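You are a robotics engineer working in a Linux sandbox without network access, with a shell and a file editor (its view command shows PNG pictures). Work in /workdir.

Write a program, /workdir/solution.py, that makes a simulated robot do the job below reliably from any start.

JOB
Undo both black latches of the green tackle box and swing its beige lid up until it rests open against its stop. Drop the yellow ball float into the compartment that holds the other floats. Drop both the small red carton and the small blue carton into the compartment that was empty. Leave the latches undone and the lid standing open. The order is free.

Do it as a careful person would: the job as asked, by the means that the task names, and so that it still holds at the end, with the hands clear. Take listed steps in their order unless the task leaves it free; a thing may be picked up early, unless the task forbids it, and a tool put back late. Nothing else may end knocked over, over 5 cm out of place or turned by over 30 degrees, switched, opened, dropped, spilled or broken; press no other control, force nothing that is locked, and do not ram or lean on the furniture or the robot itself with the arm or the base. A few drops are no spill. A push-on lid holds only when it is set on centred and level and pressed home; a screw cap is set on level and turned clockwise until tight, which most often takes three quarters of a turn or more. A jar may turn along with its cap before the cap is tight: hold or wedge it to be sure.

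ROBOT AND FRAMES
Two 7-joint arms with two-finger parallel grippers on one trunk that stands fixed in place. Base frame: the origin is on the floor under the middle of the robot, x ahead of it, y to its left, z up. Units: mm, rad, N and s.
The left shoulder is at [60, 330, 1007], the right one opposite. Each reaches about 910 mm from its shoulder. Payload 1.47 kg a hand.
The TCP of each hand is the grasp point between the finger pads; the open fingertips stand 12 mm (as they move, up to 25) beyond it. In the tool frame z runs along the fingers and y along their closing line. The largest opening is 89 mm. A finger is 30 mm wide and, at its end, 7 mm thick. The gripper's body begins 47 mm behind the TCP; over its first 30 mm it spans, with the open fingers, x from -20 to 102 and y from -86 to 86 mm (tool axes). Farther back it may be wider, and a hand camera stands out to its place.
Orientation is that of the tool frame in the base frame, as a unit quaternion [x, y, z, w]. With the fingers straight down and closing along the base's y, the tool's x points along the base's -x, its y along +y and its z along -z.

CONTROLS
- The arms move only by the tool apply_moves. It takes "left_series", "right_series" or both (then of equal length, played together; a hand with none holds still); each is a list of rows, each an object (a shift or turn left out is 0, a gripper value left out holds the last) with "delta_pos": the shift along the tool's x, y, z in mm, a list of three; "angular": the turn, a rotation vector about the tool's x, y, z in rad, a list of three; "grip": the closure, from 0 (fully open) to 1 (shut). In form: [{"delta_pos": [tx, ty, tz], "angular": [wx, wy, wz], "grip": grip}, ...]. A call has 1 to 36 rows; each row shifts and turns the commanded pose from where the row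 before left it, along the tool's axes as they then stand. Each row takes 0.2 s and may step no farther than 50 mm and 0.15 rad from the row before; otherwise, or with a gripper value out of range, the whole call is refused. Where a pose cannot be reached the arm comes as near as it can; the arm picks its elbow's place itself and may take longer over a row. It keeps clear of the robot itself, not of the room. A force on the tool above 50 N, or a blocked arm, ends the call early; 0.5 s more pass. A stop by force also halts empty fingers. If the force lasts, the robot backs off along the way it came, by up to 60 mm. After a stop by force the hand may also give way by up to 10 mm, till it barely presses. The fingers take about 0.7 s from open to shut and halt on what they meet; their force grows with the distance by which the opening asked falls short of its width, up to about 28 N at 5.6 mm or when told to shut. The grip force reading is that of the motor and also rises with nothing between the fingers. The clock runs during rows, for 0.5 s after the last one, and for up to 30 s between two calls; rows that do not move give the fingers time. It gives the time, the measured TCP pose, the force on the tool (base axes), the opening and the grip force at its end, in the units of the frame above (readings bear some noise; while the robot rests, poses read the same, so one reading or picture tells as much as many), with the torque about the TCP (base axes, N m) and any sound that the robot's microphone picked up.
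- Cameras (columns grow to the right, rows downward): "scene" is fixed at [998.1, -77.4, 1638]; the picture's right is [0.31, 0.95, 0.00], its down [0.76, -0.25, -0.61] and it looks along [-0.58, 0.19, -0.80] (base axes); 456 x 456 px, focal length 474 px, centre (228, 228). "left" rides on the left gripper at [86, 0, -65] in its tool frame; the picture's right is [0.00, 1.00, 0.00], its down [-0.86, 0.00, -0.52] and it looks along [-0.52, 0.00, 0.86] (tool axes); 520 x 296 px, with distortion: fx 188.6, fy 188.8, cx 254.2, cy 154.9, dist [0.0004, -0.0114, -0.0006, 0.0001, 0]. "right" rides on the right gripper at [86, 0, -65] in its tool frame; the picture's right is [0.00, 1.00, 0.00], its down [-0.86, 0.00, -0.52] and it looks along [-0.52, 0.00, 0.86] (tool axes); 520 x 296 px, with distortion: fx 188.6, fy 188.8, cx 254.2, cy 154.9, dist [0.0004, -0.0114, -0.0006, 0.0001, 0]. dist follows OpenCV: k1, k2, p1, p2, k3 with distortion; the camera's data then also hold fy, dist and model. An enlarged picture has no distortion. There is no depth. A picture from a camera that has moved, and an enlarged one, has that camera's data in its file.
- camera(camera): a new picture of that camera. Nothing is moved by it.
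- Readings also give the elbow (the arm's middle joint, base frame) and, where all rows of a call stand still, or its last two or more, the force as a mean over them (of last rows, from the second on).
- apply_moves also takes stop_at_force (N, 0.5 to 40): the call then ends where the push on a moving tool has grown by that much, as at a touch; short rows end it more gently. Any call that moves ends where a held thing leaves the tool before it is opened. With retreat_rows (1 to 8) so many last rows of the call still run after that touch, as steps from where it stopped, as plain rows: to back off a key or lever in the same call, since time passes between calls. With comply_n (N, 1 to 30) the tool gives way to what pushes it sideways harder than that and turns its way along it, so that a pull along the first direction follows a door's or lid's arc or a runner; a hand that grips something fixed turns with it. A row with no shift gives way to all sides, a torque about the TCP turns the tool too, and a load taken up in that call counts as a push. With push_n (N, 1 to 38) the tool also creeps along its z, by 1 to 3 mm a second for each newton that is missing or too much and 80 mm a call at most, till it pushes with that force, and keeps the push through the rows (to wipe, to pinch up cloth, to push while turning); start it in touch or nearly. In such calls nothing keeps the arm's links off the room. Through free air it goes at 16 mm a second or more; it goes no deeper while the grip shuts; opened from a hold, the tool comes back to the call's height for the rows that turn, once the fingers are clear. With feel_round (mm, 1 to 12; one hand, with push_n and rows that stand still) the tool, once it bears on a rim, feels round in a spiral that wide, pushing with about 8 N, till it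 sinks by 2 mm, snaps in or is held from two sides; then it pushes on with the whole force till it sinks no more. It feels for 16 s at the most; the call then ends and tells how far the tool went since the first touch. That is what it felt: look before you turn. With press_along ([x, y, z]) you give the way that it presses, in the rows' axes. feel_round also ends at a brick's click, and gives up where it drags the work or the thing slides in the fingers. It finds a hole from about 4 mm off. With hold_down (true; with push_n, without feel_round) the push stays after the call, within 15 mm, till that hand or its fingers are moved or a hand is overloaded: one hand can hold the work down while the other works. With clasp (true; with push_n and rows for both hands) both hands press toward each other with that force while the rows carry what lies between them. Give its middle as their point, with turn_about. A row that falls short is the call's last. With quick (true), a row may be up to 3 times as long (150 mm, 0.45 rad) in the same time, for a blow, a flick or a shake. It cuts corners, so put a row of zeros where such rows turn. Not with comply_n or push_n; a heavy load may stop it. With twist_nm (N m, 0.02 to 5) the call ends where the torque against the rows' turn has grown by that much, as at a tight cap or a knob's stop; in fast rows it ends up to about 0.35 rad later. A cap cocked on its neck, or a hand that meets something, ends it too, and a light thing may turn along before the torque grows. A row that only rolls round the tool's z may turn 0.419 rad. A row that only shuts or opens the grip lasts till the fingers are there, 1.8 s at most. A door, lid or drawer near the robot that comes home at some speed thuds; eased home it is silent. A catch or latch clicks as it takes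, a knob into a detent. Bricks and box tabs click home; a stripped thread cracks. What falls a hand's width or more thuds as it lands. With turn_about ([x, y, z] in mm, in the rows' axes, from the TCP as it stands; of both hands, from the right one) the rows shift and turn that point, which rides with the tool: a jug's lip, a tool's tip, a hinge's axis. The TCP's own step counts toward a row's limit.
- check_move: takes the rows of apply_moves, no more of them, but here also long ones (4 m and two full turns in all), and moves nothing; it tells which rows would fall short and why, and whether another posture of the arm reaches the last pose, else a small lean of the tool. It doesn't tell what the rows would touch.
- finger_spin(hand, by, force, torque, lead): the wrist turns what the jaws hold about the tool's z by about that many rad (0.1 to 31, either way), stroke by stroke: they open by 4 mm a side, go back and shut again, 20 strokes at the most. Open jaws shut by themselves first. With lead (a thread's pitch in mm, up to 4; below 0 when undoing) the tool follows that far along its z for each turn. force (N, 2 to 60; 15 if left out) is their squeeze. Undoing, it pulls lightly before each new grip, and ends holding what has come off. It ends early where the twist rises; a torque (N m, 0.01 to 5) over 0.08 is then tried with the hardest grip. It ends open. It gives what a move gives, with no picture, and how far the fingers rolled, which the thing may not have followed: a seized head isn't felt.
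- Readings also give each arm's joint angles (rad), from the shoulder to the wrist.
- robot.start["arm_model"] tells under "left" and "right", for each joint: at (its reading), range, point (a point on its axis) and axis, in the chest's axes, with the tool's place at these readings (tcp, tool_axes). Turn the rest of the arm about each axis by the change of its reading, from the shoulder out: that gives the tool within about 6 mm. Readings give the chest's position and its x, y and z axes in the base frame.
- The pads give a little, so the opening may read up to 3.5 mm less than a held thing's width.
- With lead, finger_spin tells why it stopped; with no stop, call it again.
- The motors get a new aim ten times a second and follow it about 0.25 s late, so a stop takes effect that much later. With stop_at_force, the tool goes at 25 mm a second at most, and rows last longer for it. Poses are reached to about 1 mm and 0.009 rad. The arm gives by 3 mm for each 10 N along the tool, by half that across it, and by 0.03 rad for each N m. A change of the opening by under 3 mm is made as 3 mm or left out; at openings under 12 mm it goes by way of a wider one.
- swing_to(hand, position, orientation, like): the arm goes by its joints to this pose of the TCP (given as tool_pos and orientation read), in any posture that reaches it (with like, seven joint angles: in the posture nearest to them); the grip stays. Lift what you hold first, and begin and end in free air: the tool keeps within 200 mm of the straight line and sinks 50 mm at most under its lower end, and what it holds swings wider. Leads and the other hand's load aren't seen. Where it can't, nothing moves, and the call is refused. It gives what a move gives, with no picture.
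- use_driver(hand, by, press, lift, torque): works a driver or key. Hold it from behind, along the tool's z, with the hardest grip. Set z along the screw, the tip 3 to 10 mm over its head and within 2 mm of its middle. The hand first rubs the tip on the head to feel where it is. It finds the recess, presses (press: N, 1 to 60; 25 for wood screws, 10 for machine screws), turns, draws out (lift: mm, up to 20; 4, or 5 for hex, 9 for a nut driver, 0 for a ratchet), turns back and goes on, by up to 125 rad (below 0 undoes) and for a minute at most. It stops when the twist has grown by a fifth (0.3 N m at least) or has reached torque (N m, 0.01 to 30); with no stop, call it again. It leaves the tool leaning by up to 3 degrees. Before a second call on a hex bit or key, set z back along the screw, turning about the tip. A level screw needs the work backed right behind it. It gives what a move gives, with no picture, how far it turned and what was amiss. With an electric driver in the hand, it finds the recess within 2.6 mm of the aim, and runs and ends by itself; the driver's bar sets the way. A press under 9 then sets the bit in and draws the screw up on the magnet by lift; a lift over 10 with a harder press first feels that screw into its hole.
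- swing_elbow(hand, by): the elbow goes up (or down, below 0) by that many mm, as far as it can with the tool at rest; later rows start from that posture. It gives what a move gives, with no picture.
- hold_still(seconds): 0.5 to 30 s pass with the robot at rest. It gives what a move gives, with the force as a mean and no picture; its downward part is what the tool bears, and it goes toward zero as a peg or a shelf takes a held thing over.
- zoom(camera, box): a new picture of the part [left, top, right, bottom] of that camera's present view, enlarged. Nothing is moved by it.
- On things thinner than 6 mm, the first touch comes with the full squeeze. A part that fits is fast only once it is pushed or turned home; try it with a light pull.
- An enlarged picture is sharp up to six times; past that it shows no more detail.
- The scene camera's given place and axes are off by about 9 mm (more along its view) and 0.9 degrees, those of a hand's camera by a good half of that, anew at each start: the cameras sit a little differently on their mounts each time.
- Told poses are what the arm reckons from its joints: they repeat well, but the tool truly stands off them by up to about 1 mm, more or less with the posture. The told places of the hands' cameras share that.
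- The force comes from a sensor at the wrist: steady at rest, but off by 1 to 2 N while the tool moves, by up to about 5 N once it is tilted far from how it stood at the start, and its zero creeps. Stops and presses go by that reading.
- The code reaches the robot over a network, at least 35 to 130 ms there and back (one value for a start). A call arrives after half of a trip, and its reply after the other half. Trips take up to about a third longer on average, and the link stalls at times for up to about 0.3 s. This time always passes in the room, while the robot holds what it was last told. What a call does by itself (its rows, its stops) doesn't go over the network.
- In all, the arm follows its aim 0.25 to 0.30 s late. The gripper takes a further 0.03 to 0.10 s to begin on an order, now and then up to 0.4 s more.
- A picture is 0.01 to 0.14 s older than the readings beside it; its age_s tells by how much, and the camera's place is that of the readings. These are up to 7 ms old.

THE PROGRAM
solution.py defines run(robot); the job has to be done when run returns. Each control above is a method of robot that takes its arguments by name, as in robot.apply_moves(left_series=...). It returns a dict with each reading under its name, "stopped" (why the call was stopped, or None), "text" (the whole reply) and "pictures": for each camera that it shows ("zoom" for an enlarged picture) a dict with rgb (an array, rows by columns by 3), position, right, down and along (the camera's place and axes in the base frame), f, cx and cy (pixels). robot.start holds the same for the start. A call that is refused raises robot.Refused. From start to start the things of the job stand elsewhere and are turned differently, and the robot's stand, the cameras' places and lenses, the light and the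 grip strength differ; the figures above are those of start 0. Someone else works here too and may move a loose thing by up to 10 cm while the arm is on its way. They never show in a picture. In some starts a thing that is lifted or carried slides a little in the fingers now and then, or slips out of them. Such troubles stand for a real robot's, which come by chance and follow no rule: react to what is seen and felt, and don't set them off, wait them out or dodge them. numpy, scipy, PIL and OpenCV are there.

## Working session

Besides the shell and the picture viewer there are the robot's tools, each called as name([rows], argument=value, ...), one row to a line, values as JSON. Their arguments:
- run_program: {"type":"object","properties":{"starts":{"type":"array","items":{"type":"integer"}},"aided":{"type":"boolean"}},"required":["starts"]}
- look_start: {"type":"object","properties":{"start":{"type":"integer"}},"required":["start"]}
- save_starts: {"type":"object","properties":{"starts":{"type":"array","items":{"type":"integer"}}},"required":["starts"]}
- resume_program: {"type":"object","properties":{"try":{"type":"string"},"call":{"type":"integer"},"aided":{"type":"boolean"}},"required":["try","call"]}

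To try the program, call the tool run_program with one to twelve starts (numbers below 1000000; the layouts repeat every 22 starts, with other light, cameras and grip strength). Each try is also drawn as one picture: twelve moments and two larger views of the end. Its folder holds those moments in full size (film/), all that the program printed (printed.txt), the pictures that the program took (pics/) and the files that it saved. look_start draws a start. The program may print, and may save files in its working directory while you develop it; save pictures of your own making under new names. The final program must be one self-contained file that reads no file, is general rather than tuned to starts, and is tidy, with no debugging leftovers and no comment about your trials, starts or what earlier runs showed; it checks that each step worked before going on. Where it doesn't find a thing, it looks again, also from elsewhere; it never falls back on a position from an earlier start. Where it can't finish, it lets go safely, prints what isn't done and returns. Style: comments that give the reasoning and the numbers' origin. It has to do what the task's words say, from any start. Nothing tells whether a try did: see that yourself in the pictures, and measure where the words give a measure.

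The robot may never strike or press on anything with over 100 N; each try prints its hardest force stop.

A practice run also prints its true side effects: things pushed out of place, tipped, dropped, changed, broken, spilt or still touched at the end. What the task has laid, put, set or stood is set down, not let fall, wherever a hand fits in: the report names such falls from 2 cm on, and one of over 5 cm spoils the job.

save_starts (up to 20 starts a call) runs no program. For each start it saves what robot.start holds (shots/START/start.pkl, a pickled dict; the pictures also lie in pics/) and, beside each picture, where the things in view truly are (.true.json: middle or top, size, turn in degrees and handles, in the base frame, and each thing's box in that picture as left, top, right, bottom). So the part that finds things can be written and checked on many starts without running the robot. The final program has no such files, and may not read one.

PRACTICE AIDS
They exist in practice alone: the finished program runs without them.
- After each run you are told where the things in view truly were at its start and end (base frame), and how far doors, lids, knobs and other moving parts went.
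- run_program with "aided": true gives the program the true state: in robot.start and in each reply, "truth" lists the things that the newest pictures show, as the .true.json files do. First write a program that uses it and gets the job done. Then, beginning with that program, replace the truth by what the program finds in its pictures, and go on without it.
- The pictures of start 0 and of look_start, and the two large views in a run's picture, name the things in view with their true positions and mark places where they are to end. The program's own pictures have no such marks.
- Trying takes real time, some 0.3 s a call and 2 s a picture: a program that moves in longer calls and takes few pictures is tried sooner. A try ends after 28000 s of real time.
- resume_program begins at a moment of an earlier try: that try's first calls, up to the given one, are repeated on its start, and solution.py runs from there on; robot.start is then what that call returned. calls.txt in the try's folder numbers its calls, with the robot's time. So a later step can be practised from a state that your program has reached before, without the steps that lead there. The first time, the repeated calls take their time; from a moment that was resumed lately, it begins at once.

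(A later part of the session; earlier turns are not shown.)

```bash
cd /workdir && wc -l src/*.py && cat src/d_job.py
```

```text
  264 src/a_geometry.py
  512 src/b_vision.py
  285 src/c_hand.py
  582 src/d_job.py
 1643 total
# ------------------------------------------------------------------------------------- the job

HOLD_DOWN = 30.0  # the box slides at under 3 N, a latch takes up to ten times that
LATCH_UNDONE = 60.0  # a latch clears the lid from about 20 degrees on
LID_OPEN = LID_STOP - 8  # a picture gives the lid's angle to about 4 degrees
TRIES = 6
CLOSE_VIEWS = ((0, 3, 0), (80, 0, 0), (0, -14, -22), (170, 0, 0), (0, 25, 0))  # spin, lean outward and aside


def standing(solid):
    """A ball, to a hand that comes from above, is a round-topped post with a stem."""
    if not solid.radius:
        return [solid]
    return [Solid(Frame(solid.frame.place - 10 * UP), (0, 0, 10), solid.radius + 0.5), stem_of(solid)]


class Job:
    def __init__(self, robot):
        self.robot = robot
        self.hands = {1: Hand(robot, "left"), -1: Hand(robot, "right")}
        self.scene_eye = Eye(robot.start["pictures"]["scene"])
        self.box = None
        self.things = [Thing("yellow float", yellow, BALL), Thing("blue carton", carton_blue, CARTON),
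                       Thing("red carton", carton_red, CARTON)]
        self.bays = {}  # the compartment that each thing is to go into
        self.pulls = {1: 0, -1: 0}  # how often each latch has been pulled at

    # ---- getting about

    def space(self, but=None):
        solids = self.box.float_solids() + [thing.solid for thing in self.things if thing is not but and thing.solid]
        return Space(self.box.frame, self.box.solids() + [part for solid in solids for part in standing(solid)])

    def first_clear(self, hand, ways, opening=None):
        """The first of these ways that is in reach and leaves 12 mm of room, or as much as its ends do."""
        space, points = self.space(), np.concatenate([hand.points(opening), hand.points()])
        for way in ways:
            gaps = space.gap(np.array([pose.out(points) for pose in hand.steps(way, 12, 6)]))
            if gaps.min() > min(12, gaps[0], gaps[-1]) - 1.5 and hand.reaches(*way):
                return way
        return None

    def route(self, hand, goal, opening=None):
        """The lowest way to a pose that is clear and in reach, or None."""
        def aloft(pose, height, limit):
            x, y, z = self.box.frame.into(pose.place)
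            return Frame(self.box.frame.out((min(x, limit), y, max(z, height))), pose.axes)

        # If the straight way is blocked: higher, and drawn back from the open lid.
        detours = [[aloft(hand.aim, height, np.inf), aloft(hand.aim, height, limit),
                    aloft(goal, height, limit), aloft(goal, height, np.inf), goal]
                   for height in (0, 150, 220, 300) for limit in (np.inf, -20, -80)]
        return self.first_clear(hand, [[goal]] + detours, opening)

    def travel(self, hand, goal, opening=None):
        way = self.route(hand, goal, opening)
        if way is None:
            raise Trouble(f"the {hand.name} hand has no clear way")
        hand.follow(way, opening)

    def park(self, hand):
        if np.linalg.norm(hand.pose.place - hand.rest.place) > 20:
            self.travel(hand, hand.rest)
            hand.unfold()

    def look(self, hand, target, distance, spin=0.0, lean=(0.0, 0.0), opening=FULL_OPENING, others=()):
        """A picture of a target, leaning farther out if the view asked for is out of reach."""
        space = self.space()
        spin = hand.side * max(hand.side * (spin + self.box.frame.heading()), hand.least_spin(target) + 15)
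        for more in (0, 8, 16, 24, 32):
            pose = viewpoint(target, distance, spin, lean + more * hand.outward(target))
            if hand.may_reach(pose.place, pose.axes) and space.gap(pose.out(hand.points(opening))) > 12:
                way = self.route(hand, pose, opening)
                if way is not None:
                    hand.follow(way, opening)
                    return hand.photo(others)
        raise Trouble(f"the {hand.name} hand cannot get a view")

    def near_hand(self, point):
        """The hand on a point's side, ready for work, with the other one out of the way."""
        side = 1 if point[1] > 0 else -1
        self.park(self.hands[-side])
        if self.hands[side].is_twisted():
            self.park(self.hands[side])
        return self.hands[side]

    # ---- finding the box

    def find_box(self):
        """Find the shut box roughly from afar, then calibrate both hand cameras on its lid."""
        pictures = [Picture(self.robot.start["pictures"][hand.name], hand.eye, hand.solids()[:10])
                    for hand in self.hands.values()]
        for ahead in (460, 540, 380):
            frame = search_box(pictures, range(660, 881, 20), False)  # any height of a work table
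            for hand in self.hands.values():
                hand.unfold()
            if frame is not None:
                self.box = Box(frame)
                views = [picture for hand in self.hands.values() for picture in self.lid_views(hand)]
                frame = search_box(views, frame.place[2] + np.arange(-60, 61, 10), False)
                if frame is not None and self.calibrate(views, frame):
                    for picture in pictures + views:
                        self.note_things(picture, self.things)
                    return
            for hand in self.hands.values():
                hand.move(Frame((ahead, 180 * hand.side, hand.rest.place[2]), DOWN))
            pictures = [hand.photo() for hand in self.hands.values()]
        raise Trouble("the tackle box was not found")

    def lid_views(self, hand):
        """Three views with the hand spun and leant differently: fewer leave the height open."""
        self.park(self.hands[-hand.side])
        target = self.box.frame.out((-10, 0, LID_TOP))
        return [self.look(hand, target, distance, spin * hand.side, (ahead, aside * hand.side))
                for distance, spin, ahead, aside in ((270, 0, 25, 0), (310, 75, -9, -34), (300, 170, 42, 0))]

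    def calibrate(self, views, guess):
        frame = fit_box(views, guess, False, calibrate=True)
        eyes = [hand.eye for hand in self.hands.values()]
        # Mounts are off by about 6 mm each way; four times that means that edges were mistaken.
        good = frame is not None and all(np.abs(eye.mount[:3]).max() < 24 for eye in eyes)
        for eye in eyes:
            if good:
                eye.doubt = 3.0
            else:
                eye.mount = np.zeros(6)
        if good:
            self.box.frame = frame
        return good

    def move_box(self, frame):
        """Note a new place of the box and of what lies in it."""
        shift = frame @ self.box.frame.inverse()
        for thing in self.things:
            if thing.solid and self.box.bay_at(thing.solid.frame.place) is not None:
                thing.solid = thing.solid.within(shift)
        self.box.frame = frame

    def measure_box(self, picture):
        """Bring the box's place, lid and latches up to date. Returns whether it was seen."""
        box = self.box
        was_open = box.lid > 45
        for is_open, anew in product((was_open, not was_open), (False, True)):
            guess = search_box([picture], [box.frame.place[2]], is_open) if anew else box.frame
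            frame = guess and fit_box([picture], guess, is_open)
            if frame:
                self.move_box(frame)
                box.lid = lid_angle(picture, box) if is_open else 0.0
                box.latches = {side: latch_angle(picture, box, side) for side in box.latches}
                return True
        return False

    def inspect_box(self, hand, aside=0.0, opening=FULL_OPENING, others=()):
        """Look at the box from the front, which shows the latches and the lid, shut or open."""
        for distance, lean in ((280, 18), (360, 8), (340, 30)):
            target = self.box.frame.out((-25, aside, RIM))
            if self.measure_box(self.look(hand, target, distance, 0, lean * hand.outward(target), opening, others)):
                return
        raise Trouble("the tackle box is no longer to be seen")

    # ---- opening the box

    def open_box(self):
        box = self.box
        self.inspect_box(self.near_hand(box.frame.place))
        for _ in range(TRIES + 4):
            shut = [side for side, angle in box.latches.items() if angle < LATCH_UNDONE]
            try:
                if box.lid > 80:
                    self.push_lid()
                    if box.lid > LID_OPEN:
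                        return
                elif shut and box.lid < 5:
                    self.undo_latch(shut[0])
                else:
                    self.raise_lid()
            except Trouble as trouble:
                print(f"trying again, since {trouble}")
                self.inspect_box(self.near_hand(box.frame.place))
        raise Trouble("the box would not open")

    def undo_latch(self, side):
        """The far hand pins the box down by its lid while the near hand pulls the latch off."""
        hook, holder = self.hands[side], self.hands[-side]
        self.park(hook)
        # Shut fingertips press behind the latch; the hand leans back to its own side to leave room.
        axes = self.box.frame.axes @ tool_axes(-200 * side, (14, 38 * side))
        press = Frame(self.box.frame.out((30, side * (LATCH_Y - 40), LID_TOP + 5)), axes).backed(tip_length(0))
        self.travel(holder, press.shifted(50 * UP), opening=0)
        try:
            holder.move(press.shifted(10 * UP))
            if not holder.move(press.shifted(-10 * UP), touch=TOUCH):
                raise Trouble("the lid was not under the hand")
            holder.send([{}] * 6, push_n=HOLD_DOWN, hold_down=True, press_along=(axes.T @ -UP).tolist())
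            holder.aim = holder.pose
            for pull in range(3):
                self.inspect_box(hook, 50 * side, 0, holder.solids())
                if self.box.latches[side] >= LATCH_UNDONE or pull == 2:
                    break
                self.pull_latch(hook, side)
        finally:
            holder.move(holder.aim.shifted(70 * UP))  # up to 30 of that only takes the push off
        self.park(holder)
        self.inspect_box(hook)

    def pull_latch(self, hand, side):
        """Drag the shut fingertips over the lid against the latch's cap, then fold it down."""
        axes = self.box.frame.axes @ tool_axes(0, (15, 0))

        def corner_at(x, z):  # the tips' lowest corner, 15 to the side of their middle
            point = self.box.frame.out((x, side * LATCH_Y, z))
            return Frame(point - 15 * axes[:, 0], axes).backed(tip_length(0))

        self.travel(hand, corner_at(-60, LID_TOP + 30), opening=0)
        try:
            hand.move(corner_at(-60, LID_TOP + 7))
            if not hand.move(corner_at(-60, LID_TOP - 10), touch=2.0):
                raise Trouble("the lid was not under the hand")
            # The cap stands only 5 above the lid, so the height is taken from the touch. The tips tend
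            # to ride over a stiff latch: each new pull bears down by another 0.6, which is 2 N.
            lid = LID_TOP + hand.pose.place[2] - corner_at(-60, LID_TOP).place[2]
            self.pulls[side] += 1
            height = lid - 0.6 * min(self.pulls[side], 5)
            hand.move(corner_at(-64, height), corner_at(-113, height), step=4, touch=38)
            if hand.pose.place[0] < corner_at(-108, height).place[0]:
                hand.move(corner_at(-128, lid - 16), step=4, touch=10)  # the cap's edge at its stop
        finally:
            hand.move(hand.aim.shifted(60 * UP))

    def raise_lid(self):
        """Pinch the lid's tab by its sides, on which it can pivot, and carry it round the hinge."""
        box = self.box
        hand = self.near_hand(box.frame.place)

        def pinch(angle):
            # The pads stay within about 45 degrees of the tab, else their corners meet the lid.
            axes = box.frame.axes @ tool_axes(0, (45 - 0.3 * max(0, angle - 60), 0))
            # The arc shrinks by 2.5: too wide an arc would lift the light box and let it slide.
            reach = TAB_REACH - 2.5 * (angle - start) / 90
            return Frame(box.hinge(angle).out((-reach, 0, 5)), axes).backed(tip_length(TAB_WIDTH))

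        start, upright = box.lid, LID_STOP - 7  # past its balance, short of the stop, where the box would tip
        arc = [pinch(angle) for angle in np.linspace(start, upright, 22)]
        self.travel(hand, arc[0].backed(45), opening=TAB_WIDTH + 18)
        if not hand.reaches(*arc[::3]):
            raise Trouble("the lid's arc is out of reach")
        try:
            hand.move(arc[0].backed(25))
            if hand.move(arc[0], touch=TOUCH):
                raise Trouble("the fingers met something beside the tab")
            hand.grip(TAB_WIDTH - 4)
            if abs(hand.opening - TAB_WIDTH) > 2.5:
                raise Trouble("the tab was missed")
            box.lid = upright
            hand.move(*arc[1:], touch=25)
        finally:
            hand.grip(TAB_WIDTH + 18)
            hand.move(hand.aim.backed(60))
        self.inspect_box(hand)

    def push_lid(self):
        """Ease the upright lid against its stop with the shut fingertips."""
        box = self.box
        hand = self.near_hand(box.frame.place)
        axes = box.frame.axes @ tool_axes(0, (45, 0))

        def corner_at(angle):  # the tips' foremost corner on the lid's inner face
            return Frame(box.hinge(angle).out((-150, 0, 0)) + 15 * axes[:, 0], axes).backed(tip_length(0))

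        ready = corner_at(box.lid - 12)
        self.travel(hand, ready, opening=0)
        hand.move(corner_at(LID_STOP + 1.2), touch=10)  # 3 mm more cover the error of the box's place
        box.lid = LID_STOP
        hand.move(ready, step=8)
        self.inspect_box(hand)

    # ---- sorting the things in

    def read_bays(self):
        """Tell the floats' compartment and the empty one."""
        hand = self.near_hand(self.box.frame.place)
        for aside in (0, 40, -40):
            picture = self.look(hand, self.box.frame.out((0, aside, 20)), 280, 0, (4, 0))
            self.move_box(fit_box([picture], self.box.frame, True) or self.box.frame)
            contents = {bay: bay_contents(picture, self.box, bay) for bay in BAYS}
            with_floats = max(BAYS, key=lambda bay: len(contents[bay][0]))
            empty, next_emptiest, _ = sorted(BAYS, key=lambda bay: contents[bay][1])
            # A few sinkers already cover a tenth of a floor.
            if contents[with_floats][0] and contents[empty][1] < 0.4 * contents[next_emptiest][1]:
                self.box.floats = [solid.within(self.box.frame.inverse())
                                   for floats, _ in contents.values() for solid in floats]
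                self.bays = {thing: with_floats if thing.shapes is BALL else empty for thing in self.things}
                return
        raise Trouble("the compartments could not be told apart")

    def note_things(self, picture, things):
        """Keep track of things that a picture shows by the way. Nobody moves one by over 100 mm."""
        for thing in things:
            for match, solid in [] if self.is_stowed(thing) else sightings(picture, thing, self.box)[:1]:
                if match > thing.match or (match > SURE and apart(solid, thing.solid) < 140):
                    thing.solid, thing.match = solid, match

    def leads(self, thing):
        """Places worth a close look: where it was last seen, then what wider looks turn up."""
        if thing.solid:
            yield thing.solid.frame.place
        spots = [self.box.frame.out((x, y, 0)) for x, y in ((-70, 0), (-50, -300), (-50, 300), (40, -420), (40, 420))]
        last = thing.solid.frame.place if thing.solid else spots[0]
        for spot in sorted(spots, key=lambda spot: np.linalg.norm(spot - last)):
            try:
                picture = self.look(self.near_hand(spot), spot, 360)
            except Trouble:
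                continue
            yield from (solid.frame.place for _, solid in sightings(picture, thing, self.box)[:2])
        for hand in self.hands.values():
            self.park(hand)
        picture = Picture(self.robot.camera(camera="scene")["pictures"]["scene"], self.scene_eye)
        yield from (solid.frame.place for _, solid in sightings(picture, thing, self.box)[:2])

    def close_fits(self, thing, place, hand):
        """Look at a place from side after side. Yields (views, match, solid) as views show the thing."""
        pictures = []
        for spin, outward, aside in CLOSE_VIEWS:
            hand = hand or self.near_hand(place)
            try:
                lean = outward * hand.outward(place) + (0, aside * hand.side)
                picture = self.look(hand, place, 240, spin * hand.side, lean)
            except Trouble:
                hand = None
                continue
            self.note_things(picture, [other for other in self.things if other is not thing])
            seen = sightings(picture, thing, self.box)
            if seen:
                _, solid = max(seen, key=lambda fit: fit[0] - np.linalg.norm(fit[1].frame.place - place) / 1500)
                aimed_at, place = place, solid.frame.place
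                pictures.append(picture)
                if np.linalg.norm(place - aimed_at) > 70:  # seen too slantwise to go by this view alone
                    hand = None
                else:
                    yield len(pictures), *fit_thing(pictures[-3:], thing, place, self.box)
            elif not pictures and thing.shapes is CARTON and picture.sees(place, self.box.solids()):
                return  # a float may be there all the same, with its white half to the camera

    def locate(self, thing, hand=None):
        """Measure how a thing lies now.

        One clear view will do for a thing that lies flat, or is where it belongs. One that has been
        handled may lean on something, which only views from several sides can tell.
        """
        for place in self.leads(thing):
            accepted = None
            for views, match, solid in self.close_fits(thing, place, hand):
                plain = match > SURE and (thing.match > 0 or self.box.bay_at(solid.frame.place) == self.bays[thing])
                if plain or (views > 1 and match > LIKELY):
                    accepted = solid, match
                if plain or (views > 2 and accepted):
                    break
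            if accepted:
                thing.solid, thing.match = accepted
                return
            hand = None
        thing.match = 0.0  # its last known place is still kept clear
        raise Trouble(f"the {thing.name} was not found")

    def is_stowed(self, thing):
        return thing.match > 0 and self.box.bay_at(thing.solid.frame.place) == self.bays.get(thing, "unknown")

    def stow(self, thing):
        hand = None
        for _ in range(TRIES):
            self.locate(thing, hand)
            if self.is_stowed(thing):
                return
            hand, grasp = self.choose_grasp(thing)
            thing.match = 0.0
            try:
                self.pick(hand, thing, grasp)
                self.put(hand, thing, grasp)
            except Trouble as trouble:
                print(f"trying the {thing.name} again, since {trouble}")
                self.park(hand)
                hand = None
        self.locate(thing, hand)

    def above(self, pose, load):
        """The pose over this one at which a load clears the rim."""
        return pose.shifted((self.box.frame.place[2] + CARRY_RISE - load.within(pose).bottom()) * UP)

    def choose_landing(self, hand, thing, load, width, space, before=()):
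        bay = self.bays[thing]
        more = any(self.bays[other] == bay and not self.is_stowed(other) for other in self.things if other is not thing)
        for pose in islice(landings(hand, load, width, self.box, bay, space, more), 4):
            if hand.reaches(*before, self.above(pose, load), pose):
                return pose
        return None

    def choose_grasp(self, thing):
        """A hand and a grip with which the thing can be both picked up and set down."""
        space = self.space(but=thing)
        near = 1 if thing.solid.frame.place[1] > 0 else -1
        for hand in (self.hands[near], self.hands[-near]):
            self.park(self.hands[-hand.side])
            for grasp in islice(grasps(hand, thing.solid, self.box, space), 12):
                way = [grasp.ready, grasp.pose, *grasp.way_out]
                load = thing.solid.within(grasp.pose.inverse())
                if hand.reaches(*way) and self.choose_landing(hand, thing, load, grasp.width, space, way):
                    return hand, grasp
        raise Trouble(f"no grip on the {thing.name} is clear and in reach")

    def look_again(self, hand, thing):
        """Check that nobody has moved a thing. Returns the little that this nearer view corrects.

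        If it has been found again where it seemed to be missing, only the hand's shadow hides it.
        """
        correction = refit(hand.photo(), thing, self.box)
        if correction is None and all(apart(thing.solid, solid) > 12 for solid in thing.missed):
            thing.missed.append(thing.solid)
            raise Trouble("it no longer lies where it was seen")
        return np.zeros(3) if correction is None else correction

    def pick(self, hand, thing, grasp):
        self.travel(hand, grasp.ready, opening=grasp.opening)
        correction = self.look_again(hand, thing)
        grasp.shift(correction)
        thing.solid = thing.solid.within(Frame(correction))
        try:
            hand.move(grasp.pose.backed(45))
            hand.move(grasp.pose, touch=TOUCH)
            if np.linalg.norm(hand.pose.place - grasp.pose.place) > 7:  # the tips were to go 10 past its middle
                raise Trouble("the fingers met something on the way down")
            self.look_again(hand, thing)
            hand.grip(grasp.width - SQUEEZE)
            if not hand.pinches(grasp.width):
                hand.grip(grasp.opening)
                raise Trouble("the grip missed it")
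        except Trouble:
            hand.move(grasp.ready)
            raise
        hand.load = thing.solid.within(hand.pose.inverse())

    def put(self, hand, thing, grasp):
        """Set the thing that the hand holds down in its compartment or, failing that, put it back."""
        thing.solid = None
        try:
            self.carry_in(hand, thing, grasp)
        except Trouble as trouble:
            if not isinstance(trouble, Dropped):
                self.take_back(hand, grasp)
            raise
        finally:
            self.release(hand, thing, max(grasp.width, hand.opening) + RELEASE)

    def low_way(self, hand, grasp):
        """A way close over the table to the middle of the box's nearer end, and up there, or None.

        What slips out on this way neither falls far nor lands near the table's front edge.
        """
        frame, place = self.box.frame, hand.load.within(grasp.pose).frame.place
        if self.box.bay_at(place) is not None:
            return None
        x, y, _ = frame.into(place)
        lifted = Frame((*grasp.way_out[-1].place[:2], grasp.pose.place[2] + SKIM), grasp.pose.axes)
        ways = []
        for margin, round_corner in product((45, 60, 80), (False, True)):
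            aside = np.sign(y) * (HALF_WIDTH + margin) - y
            gate = grasp.pose.shifted(frame.axes @ (-x, aside, SKIM))
            corner = [lifted.shifted(frame.axes @ (0, aside, 0))] if round_corner else []
            ways.append([*grasp.way_out[:-1], lifted, *corner, gate, self.above(gate, hand.load)])
        return self.first_clear(hand, ways)

    def carry_in(self, hand, thing, grasp):
        grasp.way_out = self.low_way(hand, grasp) or grasp.way_out
        hand.follow(grasp.way_out)
        landing, inspected = None, False
        for _ in range(TRIES):
            if not hand.pinches(grasp.width):
                raise Dropped("it is no longer between the fingers")
            # The thing may have slid in the fingers, and someone may have moved the box.
            picture = hand.photo()
            slid = slid_load(picture, thing, hand.pose, hand.load)
            hand.load = slid or hand.load
            changed = landing is None or slid is not None
            if not changed and not inspected and box_has_moved(picture, self.box):
                self.inspect_box(hand, opening=None)
                changed = inspected = True
            if changed:
                landing = self.choose_landing(hand, thing, hand.load, max(grasp.width, hand.opening), self.space())
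                if landing is None:
                    break
                self.travel(hand, self.above(landing, hand.load))
            elif self.lower(hand, landing):
                return
            else:
                hand.move(self.above(landing, hand.load))
                landing = None
        raise Trouble("it could not be set down in the box")

    def take_back(self, hand, grasp):
        """Lower a load to where it came from or, if there is no way there, straight down."""
        way = self.route(hand, grasp.way_out[-1])
        if way is None:
            down = [hand.aim.shifted((grasp.pose.place[2] - hand.aim.place[2]) * UP)]
        else:
            hand.follow(way)
            down = grasp.way_out[-2::-1] + [grasp.pose]
        for pose in down:
            if hand.move(pose, touch=TOUCH):
                return

    def lower(self, hand, landing):
        """Returns whether the load got down to the floor, or within 15 mm of it."""
        hand.move(landing, touch=TOUCH)
        fall = hand.load.within(hand.pose).bottom() - self.box.frame.place[2] - FLOOR
        return fall < 15 or np.linalg.norm(hand.pose.place - landing.place) < 3

    def release(self, hand, thing, opening):
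        """Open, note where the thing should now lie, and rise over the rim."""
        load, hand.load = hand.load.within(hand.pose), None
        x, y, _ = load.frame.place
        height = self.box.ground_at(load.frame.place) + load.half[2] + load.radius
        thing.solid = Solid(level(x, y, height, load.frame.heading()), load.half, load.radius)
        hand.grip(opening)
        lowest = hand.pose.out(hand.points(opening))[:, 2].min()
        hand.move(hand.aim.shifted(max(0, self.box.frame.place[2] + CARRY_RISE - lowest) * UP), step=25)

    # ---- the whole

    def do(self):
        self.find_box()
        self.open_box()
        self.read_bays()
        for _ in range(2):
            for thing in self.things:
                try:
                    if not self.is_stowed(thing):
                        self.stow(thing)
                except Trouble as trouble:
                    print(f"going on, though {trouble}")
            self.review()
            if not self.undone():
                return
            if self.box.lid <= LID_OPEN:
                self.open_box()

    def review(self):
        """A last look at the box and, one by one, at whatever that does not show in its place."""
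        hand = self.near_hand(self.box.frame.place)
        self.inspect_box(hand)
        picture = self.look(hand, self.box.frame.out((0, -50, 20)), 280, 0, (4, 0))
        for thing in filter(self.is_stowed, self.things):
            seen_in = [self.box.bay_at(solid.frame.place) for _, solid in sightings(picture, thing, self.box)]
            if self.bays[thing] not in seen_in:
                with suppress(Trouble):
                    self.locate(thing)

    def undone(self):
        if self.box is None:
            return ["everything"]
        steps = [(f"undoing the {self.hands[side].name} latch", angle >= LATCH_UNDONE)
                 for side, angle in self.box.latches.items()]
        steps += [("opening the lid", self.box.lid > LID_OPEN)]
        steps += [(f"putting in the {thing.name}", self.is_stowed(thing)) for thing in self.things]
        return [name for name, done in steps if not done]

    def withdraw(self):
        """Take the hands clear; each step has already let go of what it held."""
        for hand in self.hands.values() if self.box else ():
            with suppress(Trouble, self.robot.Refused):
                if self.route(hand, hand.rest) is None:
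                    hand.move(hand.aim.backed(80))
                self.park(hand)


def run(robot):
    job = Job(robot)
    try:
        job.do()
    except (Trouble, robot.Refused) as trouble:
        print(f"giving up, since {trouble}")
    job.withdraw()
    undone = job.undone()
    print("not done: " + ", ".join(undone) if undone else "all done")
```

```bash
cd /workdir && sed -n 85,245p runs/040_start2020/log.txt | cut -c1-220
```

```text
  164 #92   mv r 7 [701.2, -3.3, 977.7] F [0.2, -0.2, 0.9] w 0.0 22.5 q [0.4 0.5 0.1] 
  166 #94   mv r 4 [570.3, -32.0, 1007.5] F [-0.1, 0.1, 0.7] w 88.4 0.0 q [0.1 0.2 0.4] 
  166 #95 BOX True [661.8  -3.6 759.2] 0.9 lid 104.0 latch [80, 80] | true [104.0, 80.0, 80.0] hinge err [ 1.8 -0.3 -0.8]
  166 #95 >> read_bays
  168 #97   mv r 3 [638.8, -4.2, 976.4] F [-0.2, 0.5, 0.1] w 88.7 0.0 q [0.3 0.7 0.3] 
  168 #98 BAY -102.0 0.000 []
  168 #98 BAY 0.0 0.338 ['err [-0.7  1.  -0.8] yaw 0 tilt (3, 0)', 'err [-0.4  0.1 -0.8] yaw 0 tilt (13, 0)', 'err [ 1.9  0.  -0.8] yaw 0 tilt (36, 0)']
  168 #98 BAY 102.0 0.076 []
  168 #98 >> stow
  172 #100   mv r 7 [546.0, -299.1, 934.7] F [-0.2, 0.4, 0.3] w 88.7 0.0 q [-0.1  0.1  0.2] 
  172 #101   seen blue carton [('0.91', [539.0, -433.0, 769.0], 10)] err [ 0.4 -1.9 -0.8] yaw -0 tilt (0, 0)
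  172 #101   seen yellow float [('0.96', [552.0, -298.0, 774.0], 0)] err [-0.2  1.  -0.8] yaw 0 tilt (6, 0)
  172 #101 LOCATED yellow float [ 551.9 -297.8  774.2] 0.97 err [-0.1  1.2 -0.8] yaw 0 tilt (2, 0) bay None
  172 #103 LANDING (array([  4. , -28. ,  31.4]), array([ -1.8,   0.6, -89.1]))
  172 #103 GRASP right [ 551.9 -297.8  788.9] [  0.    0.  -89.1] 30.0 48 1
  172 #103 >> pick
  179 #105   mv r 10 [551.3, -297.5, 849.2] F [0.1, 0.5, 0.4] w 48.8 0.0 q [-0.1  0.2  0.1] 
  179 #106 PRE [ 0.7 -0.6  0. ] err [-0.1  1.2 -0.8] yaw 0 tilt (2, 0)
  180 #107   mv r 1 [552.2, -298.5, 834.5] F [0.1, 0.6, 0.2] w 48.8 0.0 q [-0.1  0.3  0.1] 
  183 #108   mv r 2 [552.0, -298.3, 788.6] F [-0.2, 0.9, 0.2] w 48.8 0.0 q [-0.   0.4  0.1] 
  183 #109 PRE [ 0.6 -0.7  0. ] err [ 0.5  0.6 -0.8] yaw 0 tilt (2, 0)
  184 #110   mv r 1 [551.9, -298.2, 788.7] F [-0.2, 0.6, 0.2] w 31.6 17.3 q [-0.   0.4  0.1] 
  184 #110 >> put
  184 #111 LOW 3
  185 #112   mv r 1 [551.3, -298.2, 800.5] F [0.1, 0.9, -0.3] w 31.6 16.9 q [-0.1  0.3  0.1] 
  188 #113   mv r 6 [662.8, -202.6, 801.5] F [0.1, 0.5, 0.3] w 28.7 15.8 q [0.1 0.7 0.1] 
  189 #114   mv r 3 [662.5, -202.7, 870.2] F [0.0, 1.2, -0.5] w 28.7 15.8 q [0.1 0.6 0.1] 
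  189 #115 LOAD None | prior err [-0.9 12.1 14.7] yaw 0 tilt (2, 106)
  189 #116 LANDING (array([  4. , -28. ,  31.4]), array([ -1.9,   0.7, -89.1]))
  195 #118   mv r 7 [665.5, -31.9, 871.9] F [0.5, 0.2, 0.4] w 28.7 15.7 q [0.3 0.9 0.2] 
  195 #119 LOAD None | prior err [-0.4 11.1 16.4] yaw 0 tilt (0, 105)
  195 #119 BOXCHECK False
  195 #119 >> lower
  197 #120   mv r 3 [664.9, -30.4, 856.6] F [0.0, 1.1, 0.5] w 28.7 15.5 q [0.3 0.9 0.2] ['stopped in row 2 (right hand): the force on the tool changed by as much as was asked; the commanded pose now l']
  198 #121   mv r 1 [664.9, -31.8, 870.4] F [-0.3, 0.3, -0.3] w 28.7 15.7 q [0.3 0.9 0.2] 
  198 #122 LOAD None | prior err [ 0.  11.1 15.9] yaw 0 tilt (0, 107)
  198 #123 LANDING (array([  4. , -28. ,  31.4]), array([ -1.9,   0.7, -89.1]))
  203 #125   mv r 1 [664.9, -31.8, 870.7] F [0.1, 0.3, 0.2] w 28.7 15.8 q [0.3 0.9 0.2] 
  203 #126 LOAD None | prior err [ 0.1 11.1 15.2] yaw 0 tilt (0, 107)
  203 #126 BOXCHECK False
  203 #126 >> lower
  205 #127   mv r 3 [664.8, -30.2, 856.6] F [0.3, 2.1, 1.0] w 28.7 14.7 q [0.3 0.9 0.2] ['stopped in row 2 (right hand): the force on the tool changed by as much as was asked; the commanded pose now l']
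  206 #128   mv r 1 [665.1, -31.8, 870.7] F [0.4, 0.7, 0.2] w 28.7 15.6 q [0.3 0.9 0.2] 
  206 #129 LOAD None | prior err [-0.7 12.1 15.2] yaw 0 tilt (0, 110)
  206 #130 LANDING (array([  4. , -28. ,  31.4]), array([ -1.9,   0.7, -89.1]))
  211 #132   mv r 1 [665.2, -31.7, 870.8] F [0.1, 0.4, 0.0] w 28.7 15.7 q [0.3 0.9 0.2] 
  211 #133 LOAD None | prior err [-0.6 12.2 15.3] yaw 0 tilt (0, 110)
  211 #133 BOXCHECK False
  211 #133 >> lower
  212 #134   mv r 3 [664.9, -30.5, 856.6] F [0.4, 2.0, 1.2] w 28.7 15.7 q [0.3 0.9 0.2] ['stopped in row 2 (right hand): the force on the tool changed by as much as was asked; the commanded pose now l']
  214 #135   mv r 1 [665.4, -32.6, 871.1] F [0.5, 0.8, -0.2] w 28.7 15.5 q [0.3 0.9 0.2] 
  214 #135 >> take_back
  216 #137   mv r 7 [663.3, -203.4, 871.9] F [-0.3, 0.7, 0.4] w 28.7 15.0 q [0.1 0.6 0.2] 
  219 #138   mv r 3 [663.9, -203.6, 800.7] F [0.2, 0.5, 0.7] w 28.7 15.7 q [0.1 0.7 0.2] 
  226 #139   mv r 6 [553.4, -299.2, 801.0] F [0.1, 0.2, 0.0] w 28.7 15.3 q [-0.1  0.3  0.2] 
  227 #140   mv r 1 [553.5, -299.0, 800.8] F [0.2, 0.3, 0.3] w 28.7 15.0 q [-0.1  0.3  0.2] ['stopped in row 1 (right hand): the force on the tool changed by as much as was asked; the commanded pose now l']
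  227 #140 >> release
  228 #141   mv r 1 [553.5, -299.0, 800.8] F [0.1, 0.4, 0.2] w 38.4 0.1 q [-0.1  0.3  0.2] 
  229 #142   mv r 3 [553.1, -299.8, 865.5] F [0.2, 0.9, 0.2] w 38.4 0.0 q [-0.1  0.2  0.2] 
  229 #142 PRINT trying the yellow float again, since it could not be set down in the box
  231 #144   mv r 7 [399.4, -331.1, 1106.0] F [0.3, 0.8, -0.5] w 38.4 0.1 q [-0.1 -0.5  0.1] 
  235 #147   mv r 6 [550.0, -301.6, 935.5] F [0.2, 0.3, 0.9] w 88.7 0.1 q [ 0.1  0.1 -0.1] 
  235 #148   seen blue carton [('0.91', [539.0, -433.0, 769.0], 10)] err [ 0.1 -1.9 -0.8] yaw -1 tilt (0, 0)
  235 #148   seen yellow float [('0.90', [555.0, -315.0, 774.0], 0)] err [-0.4 -3.1  3.2] yaw 0 tilt (109, 105)
  239 #150   mv r 9 [555.9, -318.7, 935.6] F [0.6, 0.4, 0.4] w 88.7 0.1 q [ 0.1  0.1 -0.1] 
  239 #151   seen blue carton [('0.86', [539.0, -433.0, 769.0], 10)] err [ 0.1 -2.4 -0.8] yaw -2 tilt (0, 0)
  239 #151   seen yellow float [('0.94', [555.0, -314.0, 774.0], 0)] err [ 0.3 -1.9  3.2] yaw 0 tilt (106, 105)
  239 #151   JOINT 2 0.90 ([0.0, 0.0, 0.0], 106) err [ 0.5 -2.5  1.9] yaw 0 tilt (106, 105)
  244 #153   mv r 11 [597.1, -373.9, 918.4] F [0.4, 0.7, -0.7] w 88.7 0.0 q [-0.4  0.5  0.2] 
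  244 #154   seen blue carton [('0.95', [539.0, -431.0, 769.0], 10)] err [ 0.2 -0.1 -0.8] yaw -0 tilt (0, 0)
  244 #154   seen red carton [('0.57', [778.0, -188.0, 769.0], 10)] err [  59.6 -463.5   -0.8] yaw 89 tilt (0, 0)
  244 #154   seen yellow float [('0.85', [556.0, -314.0, 774.0], 0)] err [ 0.6 -1.7  3.2] yaw 0 tilt (107, 105)
  244 #154   JOINT 3 0.90 ([0.0, 0.0, 0.0], 107) err [ 0.1 -2.2  3.2] yaw 0 tilt (107, 105)
  244 #154 LOCATED yellow float [ 555.1 -314.2  774.2] 0.90 err [ 0.1 -2.2  3.2] yaw 0 tilt (107, 105) bay None
  244 #156 LANDING (array([  4. , -28. ,  31.9]), array([  0. ,   0. , -89.1]))
  244 #156 GRASP right [ 555.1 -314.2  788.8] [  0.    0.  -89.1] 30.0 48 1
  244 #156 >> pick
  254 #158   mv r 13 [555.5, -315.0, 849.4] F [0.3, 0.0, 0.1] w 47.9 0.0 q [-0.   0.2  0. ] 
  254 #159 PRE [0.4 0.2 0. ] err [ 0.1 -2.2  3.2] yaw 0 tilt (107, 105)
  255 #160   mv r 1 [556.6, -315.0, 834.4] F [0.2, 1.0, 0.8] w 47.9 0.0 q [-0.   0.3  0. ] 
  258 #161   mv r 2 [555.8, -315.2, 788.6] F [0.1, 0.8, 0.6] w 47.9 0.0 q [-0.   0.4  0. ] 
  258 #162 PRE [ 0.8 -0.9  0. ] err [ 0.4 -2.   3.2] yaw 0 tilt (107, 105)
  259 #163   mv r 1 [556.4, -314.8, 789.9] F [-0.4, 0.7, 3.2] w 30.4 19.2 q [-0.   0.4  0. ] 
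  259 #163 >> put
  259 #164 LOW 3
  260 #165   mv r 1 [555.8, -315.1, 800.6] F [0.3, 0.7, 0.2] w 30.4 18.9 q [-0.   0.3  0. ] 
  263 #166   mv r 7 [665.6, -204.7, 800.9] F [0.3, 0.6, 0.2] w 29.2 14.7 q [0.1 0.7 0.1] 
  264 #167   mv r 3 [664.4, -204.3, 871.5] F [0.2, 0.8, 0.0] w 29.2 15.1 q [0.1 0.6 0.1] 
  264 #168 LOAD None | prior err [-2.7  8.6 13.8] yaw 0 tilt (107, 124)
  264 #169 LANDING (array([  4. , -28. ,  31.9]), array([  0. ,   0. , -89.1]))
  269 #171   mv r 7 [667.4, -32.1, 871.7] F [0.9, 0.2, 0.0] w 29.2 15.5 q [0.4 0.8 0.1] 
  269 #172 LOAD None | prior err [-1.6  8.7 14. ] yaw 0 tilt (107, 124)
  269 #172 BOXCHECK False
  269 #172 >> lower
  271 #173   mv r 3 [666.2, -31.7, 852.5] F [0.0, 1.6, 0.2] w 29.2 15.0 q [0.4 0.8 0.1] ['stopped in row 2 (right hand): the force on the tool changed by as much as was asked; the commanded pose now l']
  272 #174   mv r 1 [666.3, -33.1, 869.8] F [-0.6, 1.0, -0.9] w 29.2 15.4 q [0.4 0.8 0.1] 
  272 #175 LOAD None | prior err [-3.8  8.9 12.1] yaw 0 tilt (107, 124)
  272 #176 LANDING (array([  4. , -28. ,  31.9]), array([  0. ,   0. , -89.1]))
  276 #178   mv r 1 [666.9, -30.9, 873.1] F [0.3, 0.7, 0.1] w 29.2 14.7 q [0.4 0.8 0.1] 
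  276 #179 LOAD None | prior err [-2.1  9.1 13.4] yaw 0 tilt (107, 124)
  276 #179 BOXCHECK False
  276 #179 >> lower
  279 #180   mv r 3 [666.5, -31.0, 850.5] F [0.8, 0.8, 0.6] w 29.2 15.5 q [0.4 0.9 0.1] ['stopped in row 2 (right hand): the force on the tool changed by as much as was asked; the commanded pose now l']
  280 #181   mv r 1 [664.9, -31.2, 869.3] F [-0.4, 0.4, -0.6] w 29.2 15.7 q [0.4 0.8 0.1] 
  280 #182 LOAD None | prior err [-3.3  8.6 11.6] yaw 0 tilt (107, 125)
  280 #183 LANDING (array([  4. , -28. ,  31.9]), array([  0. ,   0. , -89.1]))
  284 #185   mv r 1 [667.9, -31.5, 874.4] F [0.3, 0.3, -0.2] w 29.2 14.4 q [0.4 0.8 0.1] 
  284 #186 LOAD ('SLID', array([-7. ,  0. ,  5.5]), 'apart 8.9', 'err [-2.   1.5  8.1] yaw 0 tilt (123, 124)') | prior err [-2.1  8.5 13.7] yaw 0 tilt (106, 124)
  284 #187 LANDING (array([-44.,  24.,  32.]), array([  0. ,   0. , -89.1]))
  288 #189   mv r 4 [616.8, 25.6, 877.3] F [0.1, 1.1, 0.0] w 29.2 15.5 q [0.5 0.8 0.2] 
  288 #189 >> take_back
  291 #191   mv r 10 [664.4, -204.2, 872.3] F [0.1, 0.6, -0.3] w 29.2 15.0 q [0.1 0.6 0.1] 
  295 #192   mv r 3 [664.9, -204.8, 800.6] F [0.1, 0.7, 0.1] w 29.2 15.2 q [0.1 0.7 0.1] 
  302 #193   mv r 7 [560.5, -310.1, 800.6] F [0.5, 0.4, 0.0] w 29.2 15.3 q [-0.1  0.3  0.1] ['stopped in row 7 (right hand): the force on the tool changed by as much as was asked; the commanded pose now l']
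  302 #193 >> release
  303 #194   mv r 1 [560.4, -310.2, 800.4] F [0.2, 0.6, 0.0] w 38.4 0.0 q [-0.1  0.3  0.1] 
  304 #195   mv r 3 [560.0, -309.8, 865.6] F [0.2, 0.1, -0.1] w 38.4 0.1 q [-0.1  0.2  0.1] 
  304 #195 PRINT trying the yellow float again, since it could not be set down in the box
  306 #197   mv r 7 [398.9, -329.6, 1107.2] F [0.3, -0.1, 0.1] w 38.4 0.0 q [-0.  -0.5  0. ] 
  310 #200   mv r 6 [555.0, -317.2, 934.4] F [-0.4, 0.5, 0.3] w 88.7 0.0 q [ 0.1  0.1 -0.1] 
  310 #201   seen blue carton [('0.91', [539.0, -433.0, 769.0], 10)] err [ 0.4 -1.5 -0.8] yaw -1 tilt (0, 0)
  310 #201   seen yellow float [('0.90', [558.0, -324.0, 774.0], 0)] err [-1.1 -3.3  3.2] yaw 0 tilt (109, 105)
  313 #203   mv r 8 [559.0, -328.5, 934.9] F [0.1, 0.4, -0.1] w 88.7 0.2 q [ 0.1  0.1 -0.1] 
  313 #204   seen blue carton [('0.86', [539.0, -433.0, 769.0], 10)] err [-0.  -2.4 -0.8] yaw -2 tilt (0, 0)
  313 #204   seen yellow float [('0.95', [559.0, -323.0, 774.0], 0)] err [-0.3 -2.3  3.2] yaw 0 tilt (105, 105)
  313 #204   JOINT 2 0.91 ([0.0, 0.0, 0.0], 106) err [-0.3 -2.6  2.7] yaw 0 tilt (106, 105)
  318 #206   mv r 11 [600.3, -382.8, 917.5] F [0.2, 1.1, 0.0] w 88.7 0.1 q [-0.4  0.6  0.2] 
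  318 #207   seen blue carton [('0.94', [539.0, -431.0, 769.0], 10)] err [ 0.1  0.1 -0.8] yaw -1 tilt (0, 0)
  318 #207   seen yellow float [('0.91', [558.0, -323.0, 774.0], 0)] err [-0.8 -2.2  3.2] yaw 0 tilt (108, 105)
  318 #207   JOINT 3 0.90 ([0.0, 0.0, 0.0], 106) err [-0.2 -2.4  3.2] yaw 0 tilt (106, 105)
  318 #207 LOCATED yellow float [ 558.8 -323.4  774.2] 0.90 err [-0.2 -2.4  3.2] yaw 0 tilt (106, 105) bay None
  318 #209 LANDING (array([44. , 28. , 38.2]), array([ 24. ,   0.4, -89.1]))
  318 #209 GRASP right [ 558.8 -323.4  788.9] [  0.    0.  -89.1] 30.0 48 1
  318 #209 >> pick
  327 #211   mv r 12 [559.1, -323.1, 848.8] F [0.1, 0.0, -0.1] w 47.9 0.1 q [-0.   0.2  0. ] 
  327 #212 PRE [-0.1 -0.1  0. ] err [-0.2 -2.4  3.2] yaw 0 tilt (106, 105)
  328 #213   mv r 1 [558.6, -322.9, 833.8] F [0.2, 0.1, -0.3] w 48.5 0.0 q [-0.   0.3  0. ] 
  330 #214   mv r 2 [558.8, -323.0, 788.8] F [-0.1, 0.7, 0.0] w 47.9 0.1 q [-0.   0.4  0. ] 
  330 #215 PRE [ 0.2 -0.6  0. ] err [-0.3 -2.6  3.2] yaw 0 tilt (106, 105)
  332 #216   mv r 1 [559.0, -323.0, 789.1] F [-0.2, 0.5, 0.0] w 30.8 18.2 q [-0.   0.4  0. ] 
  332 #216 >> put
  332 #217 LOW 3
  333 #218   mv r 1 [558.9, -323.0, 801.2] F [0.1, 0.4, 0.2] w 30.8 19.1 q [-0.   0.3  0. ] 
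  335 #219   mv r 7 [665.5, -202.0, 801.4] F [-0.1, 0.5, 0.0] w 30.8 18.1 q [0.2 0.7 0.1] 
  336 #220   mv r 3 [664.6, -202.7, 870.5] F [0.1, 0.3, 0.1] w 30.8 18.3 q [0.1 0.6 0.1] 
  336 #221 LOAD None | prior err [-1.7 -2.3  2.6] yaw 0 tilt (106, 106)
  336 #222 LANDING (array([44., 28., 23.]), array([ 16. ,   0.3, -89.1]))
  341 #224   mv r 10 [703.4, 25.9, 872.7] F [0.0, 0.1, 0.0] w 30.8 18.6 q [0.5 0.9 0. ] 
  341 #225 LOAD None | prior err [-0.8 -2.7  3.3] yaw 0 tilt (100, 100)
  341 #225 BOXCHECK False
  341 #225 >> lower
  344 #226   mv r 4 [701.4, 26.2, 837.0] F [0.7, 0.3, 0.4] w 30.8 18.5 q [0.5 0.9 0. ] ['stopped in row 3 (right hand): the force on the tool changed by as much as was asked; the commanded pose now l']
  345 #227   mv r 2 [700.7, 26.7, 870.7] F [0.0, 0.3, 0.1] w 30.8 18.7 q [0.5 0.9 0. ] 
  345 #228 LOAD None | prior err [-1.5 -2.   3.3] yaw 0 tilt (100, 101)
  345 #229 LANDING (array([44., 28., 23.]), array([ 16. ,   0.3, -89.1]))
  348 #231   mv r 1 [700.8, 26.8, 870.9] F [0.3, 0.4, 0.4] w 30.8 18.2 q [0.5 0.9 0. ] 
  348 #232 LOAD None | prior err [-1.4 -1.9  2.5] yaw 0 tilt (100, 101)
  348 #232 BOXCHECK False
  348 #232 >> lower
  352 #233   mv r 3 [700.2, 26.9, 796.6] F [0.7, 0.0, 0.0] w 30.8 18.7 q [ 0.5  1.  -0. ] 
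  352 #233 >> release
```

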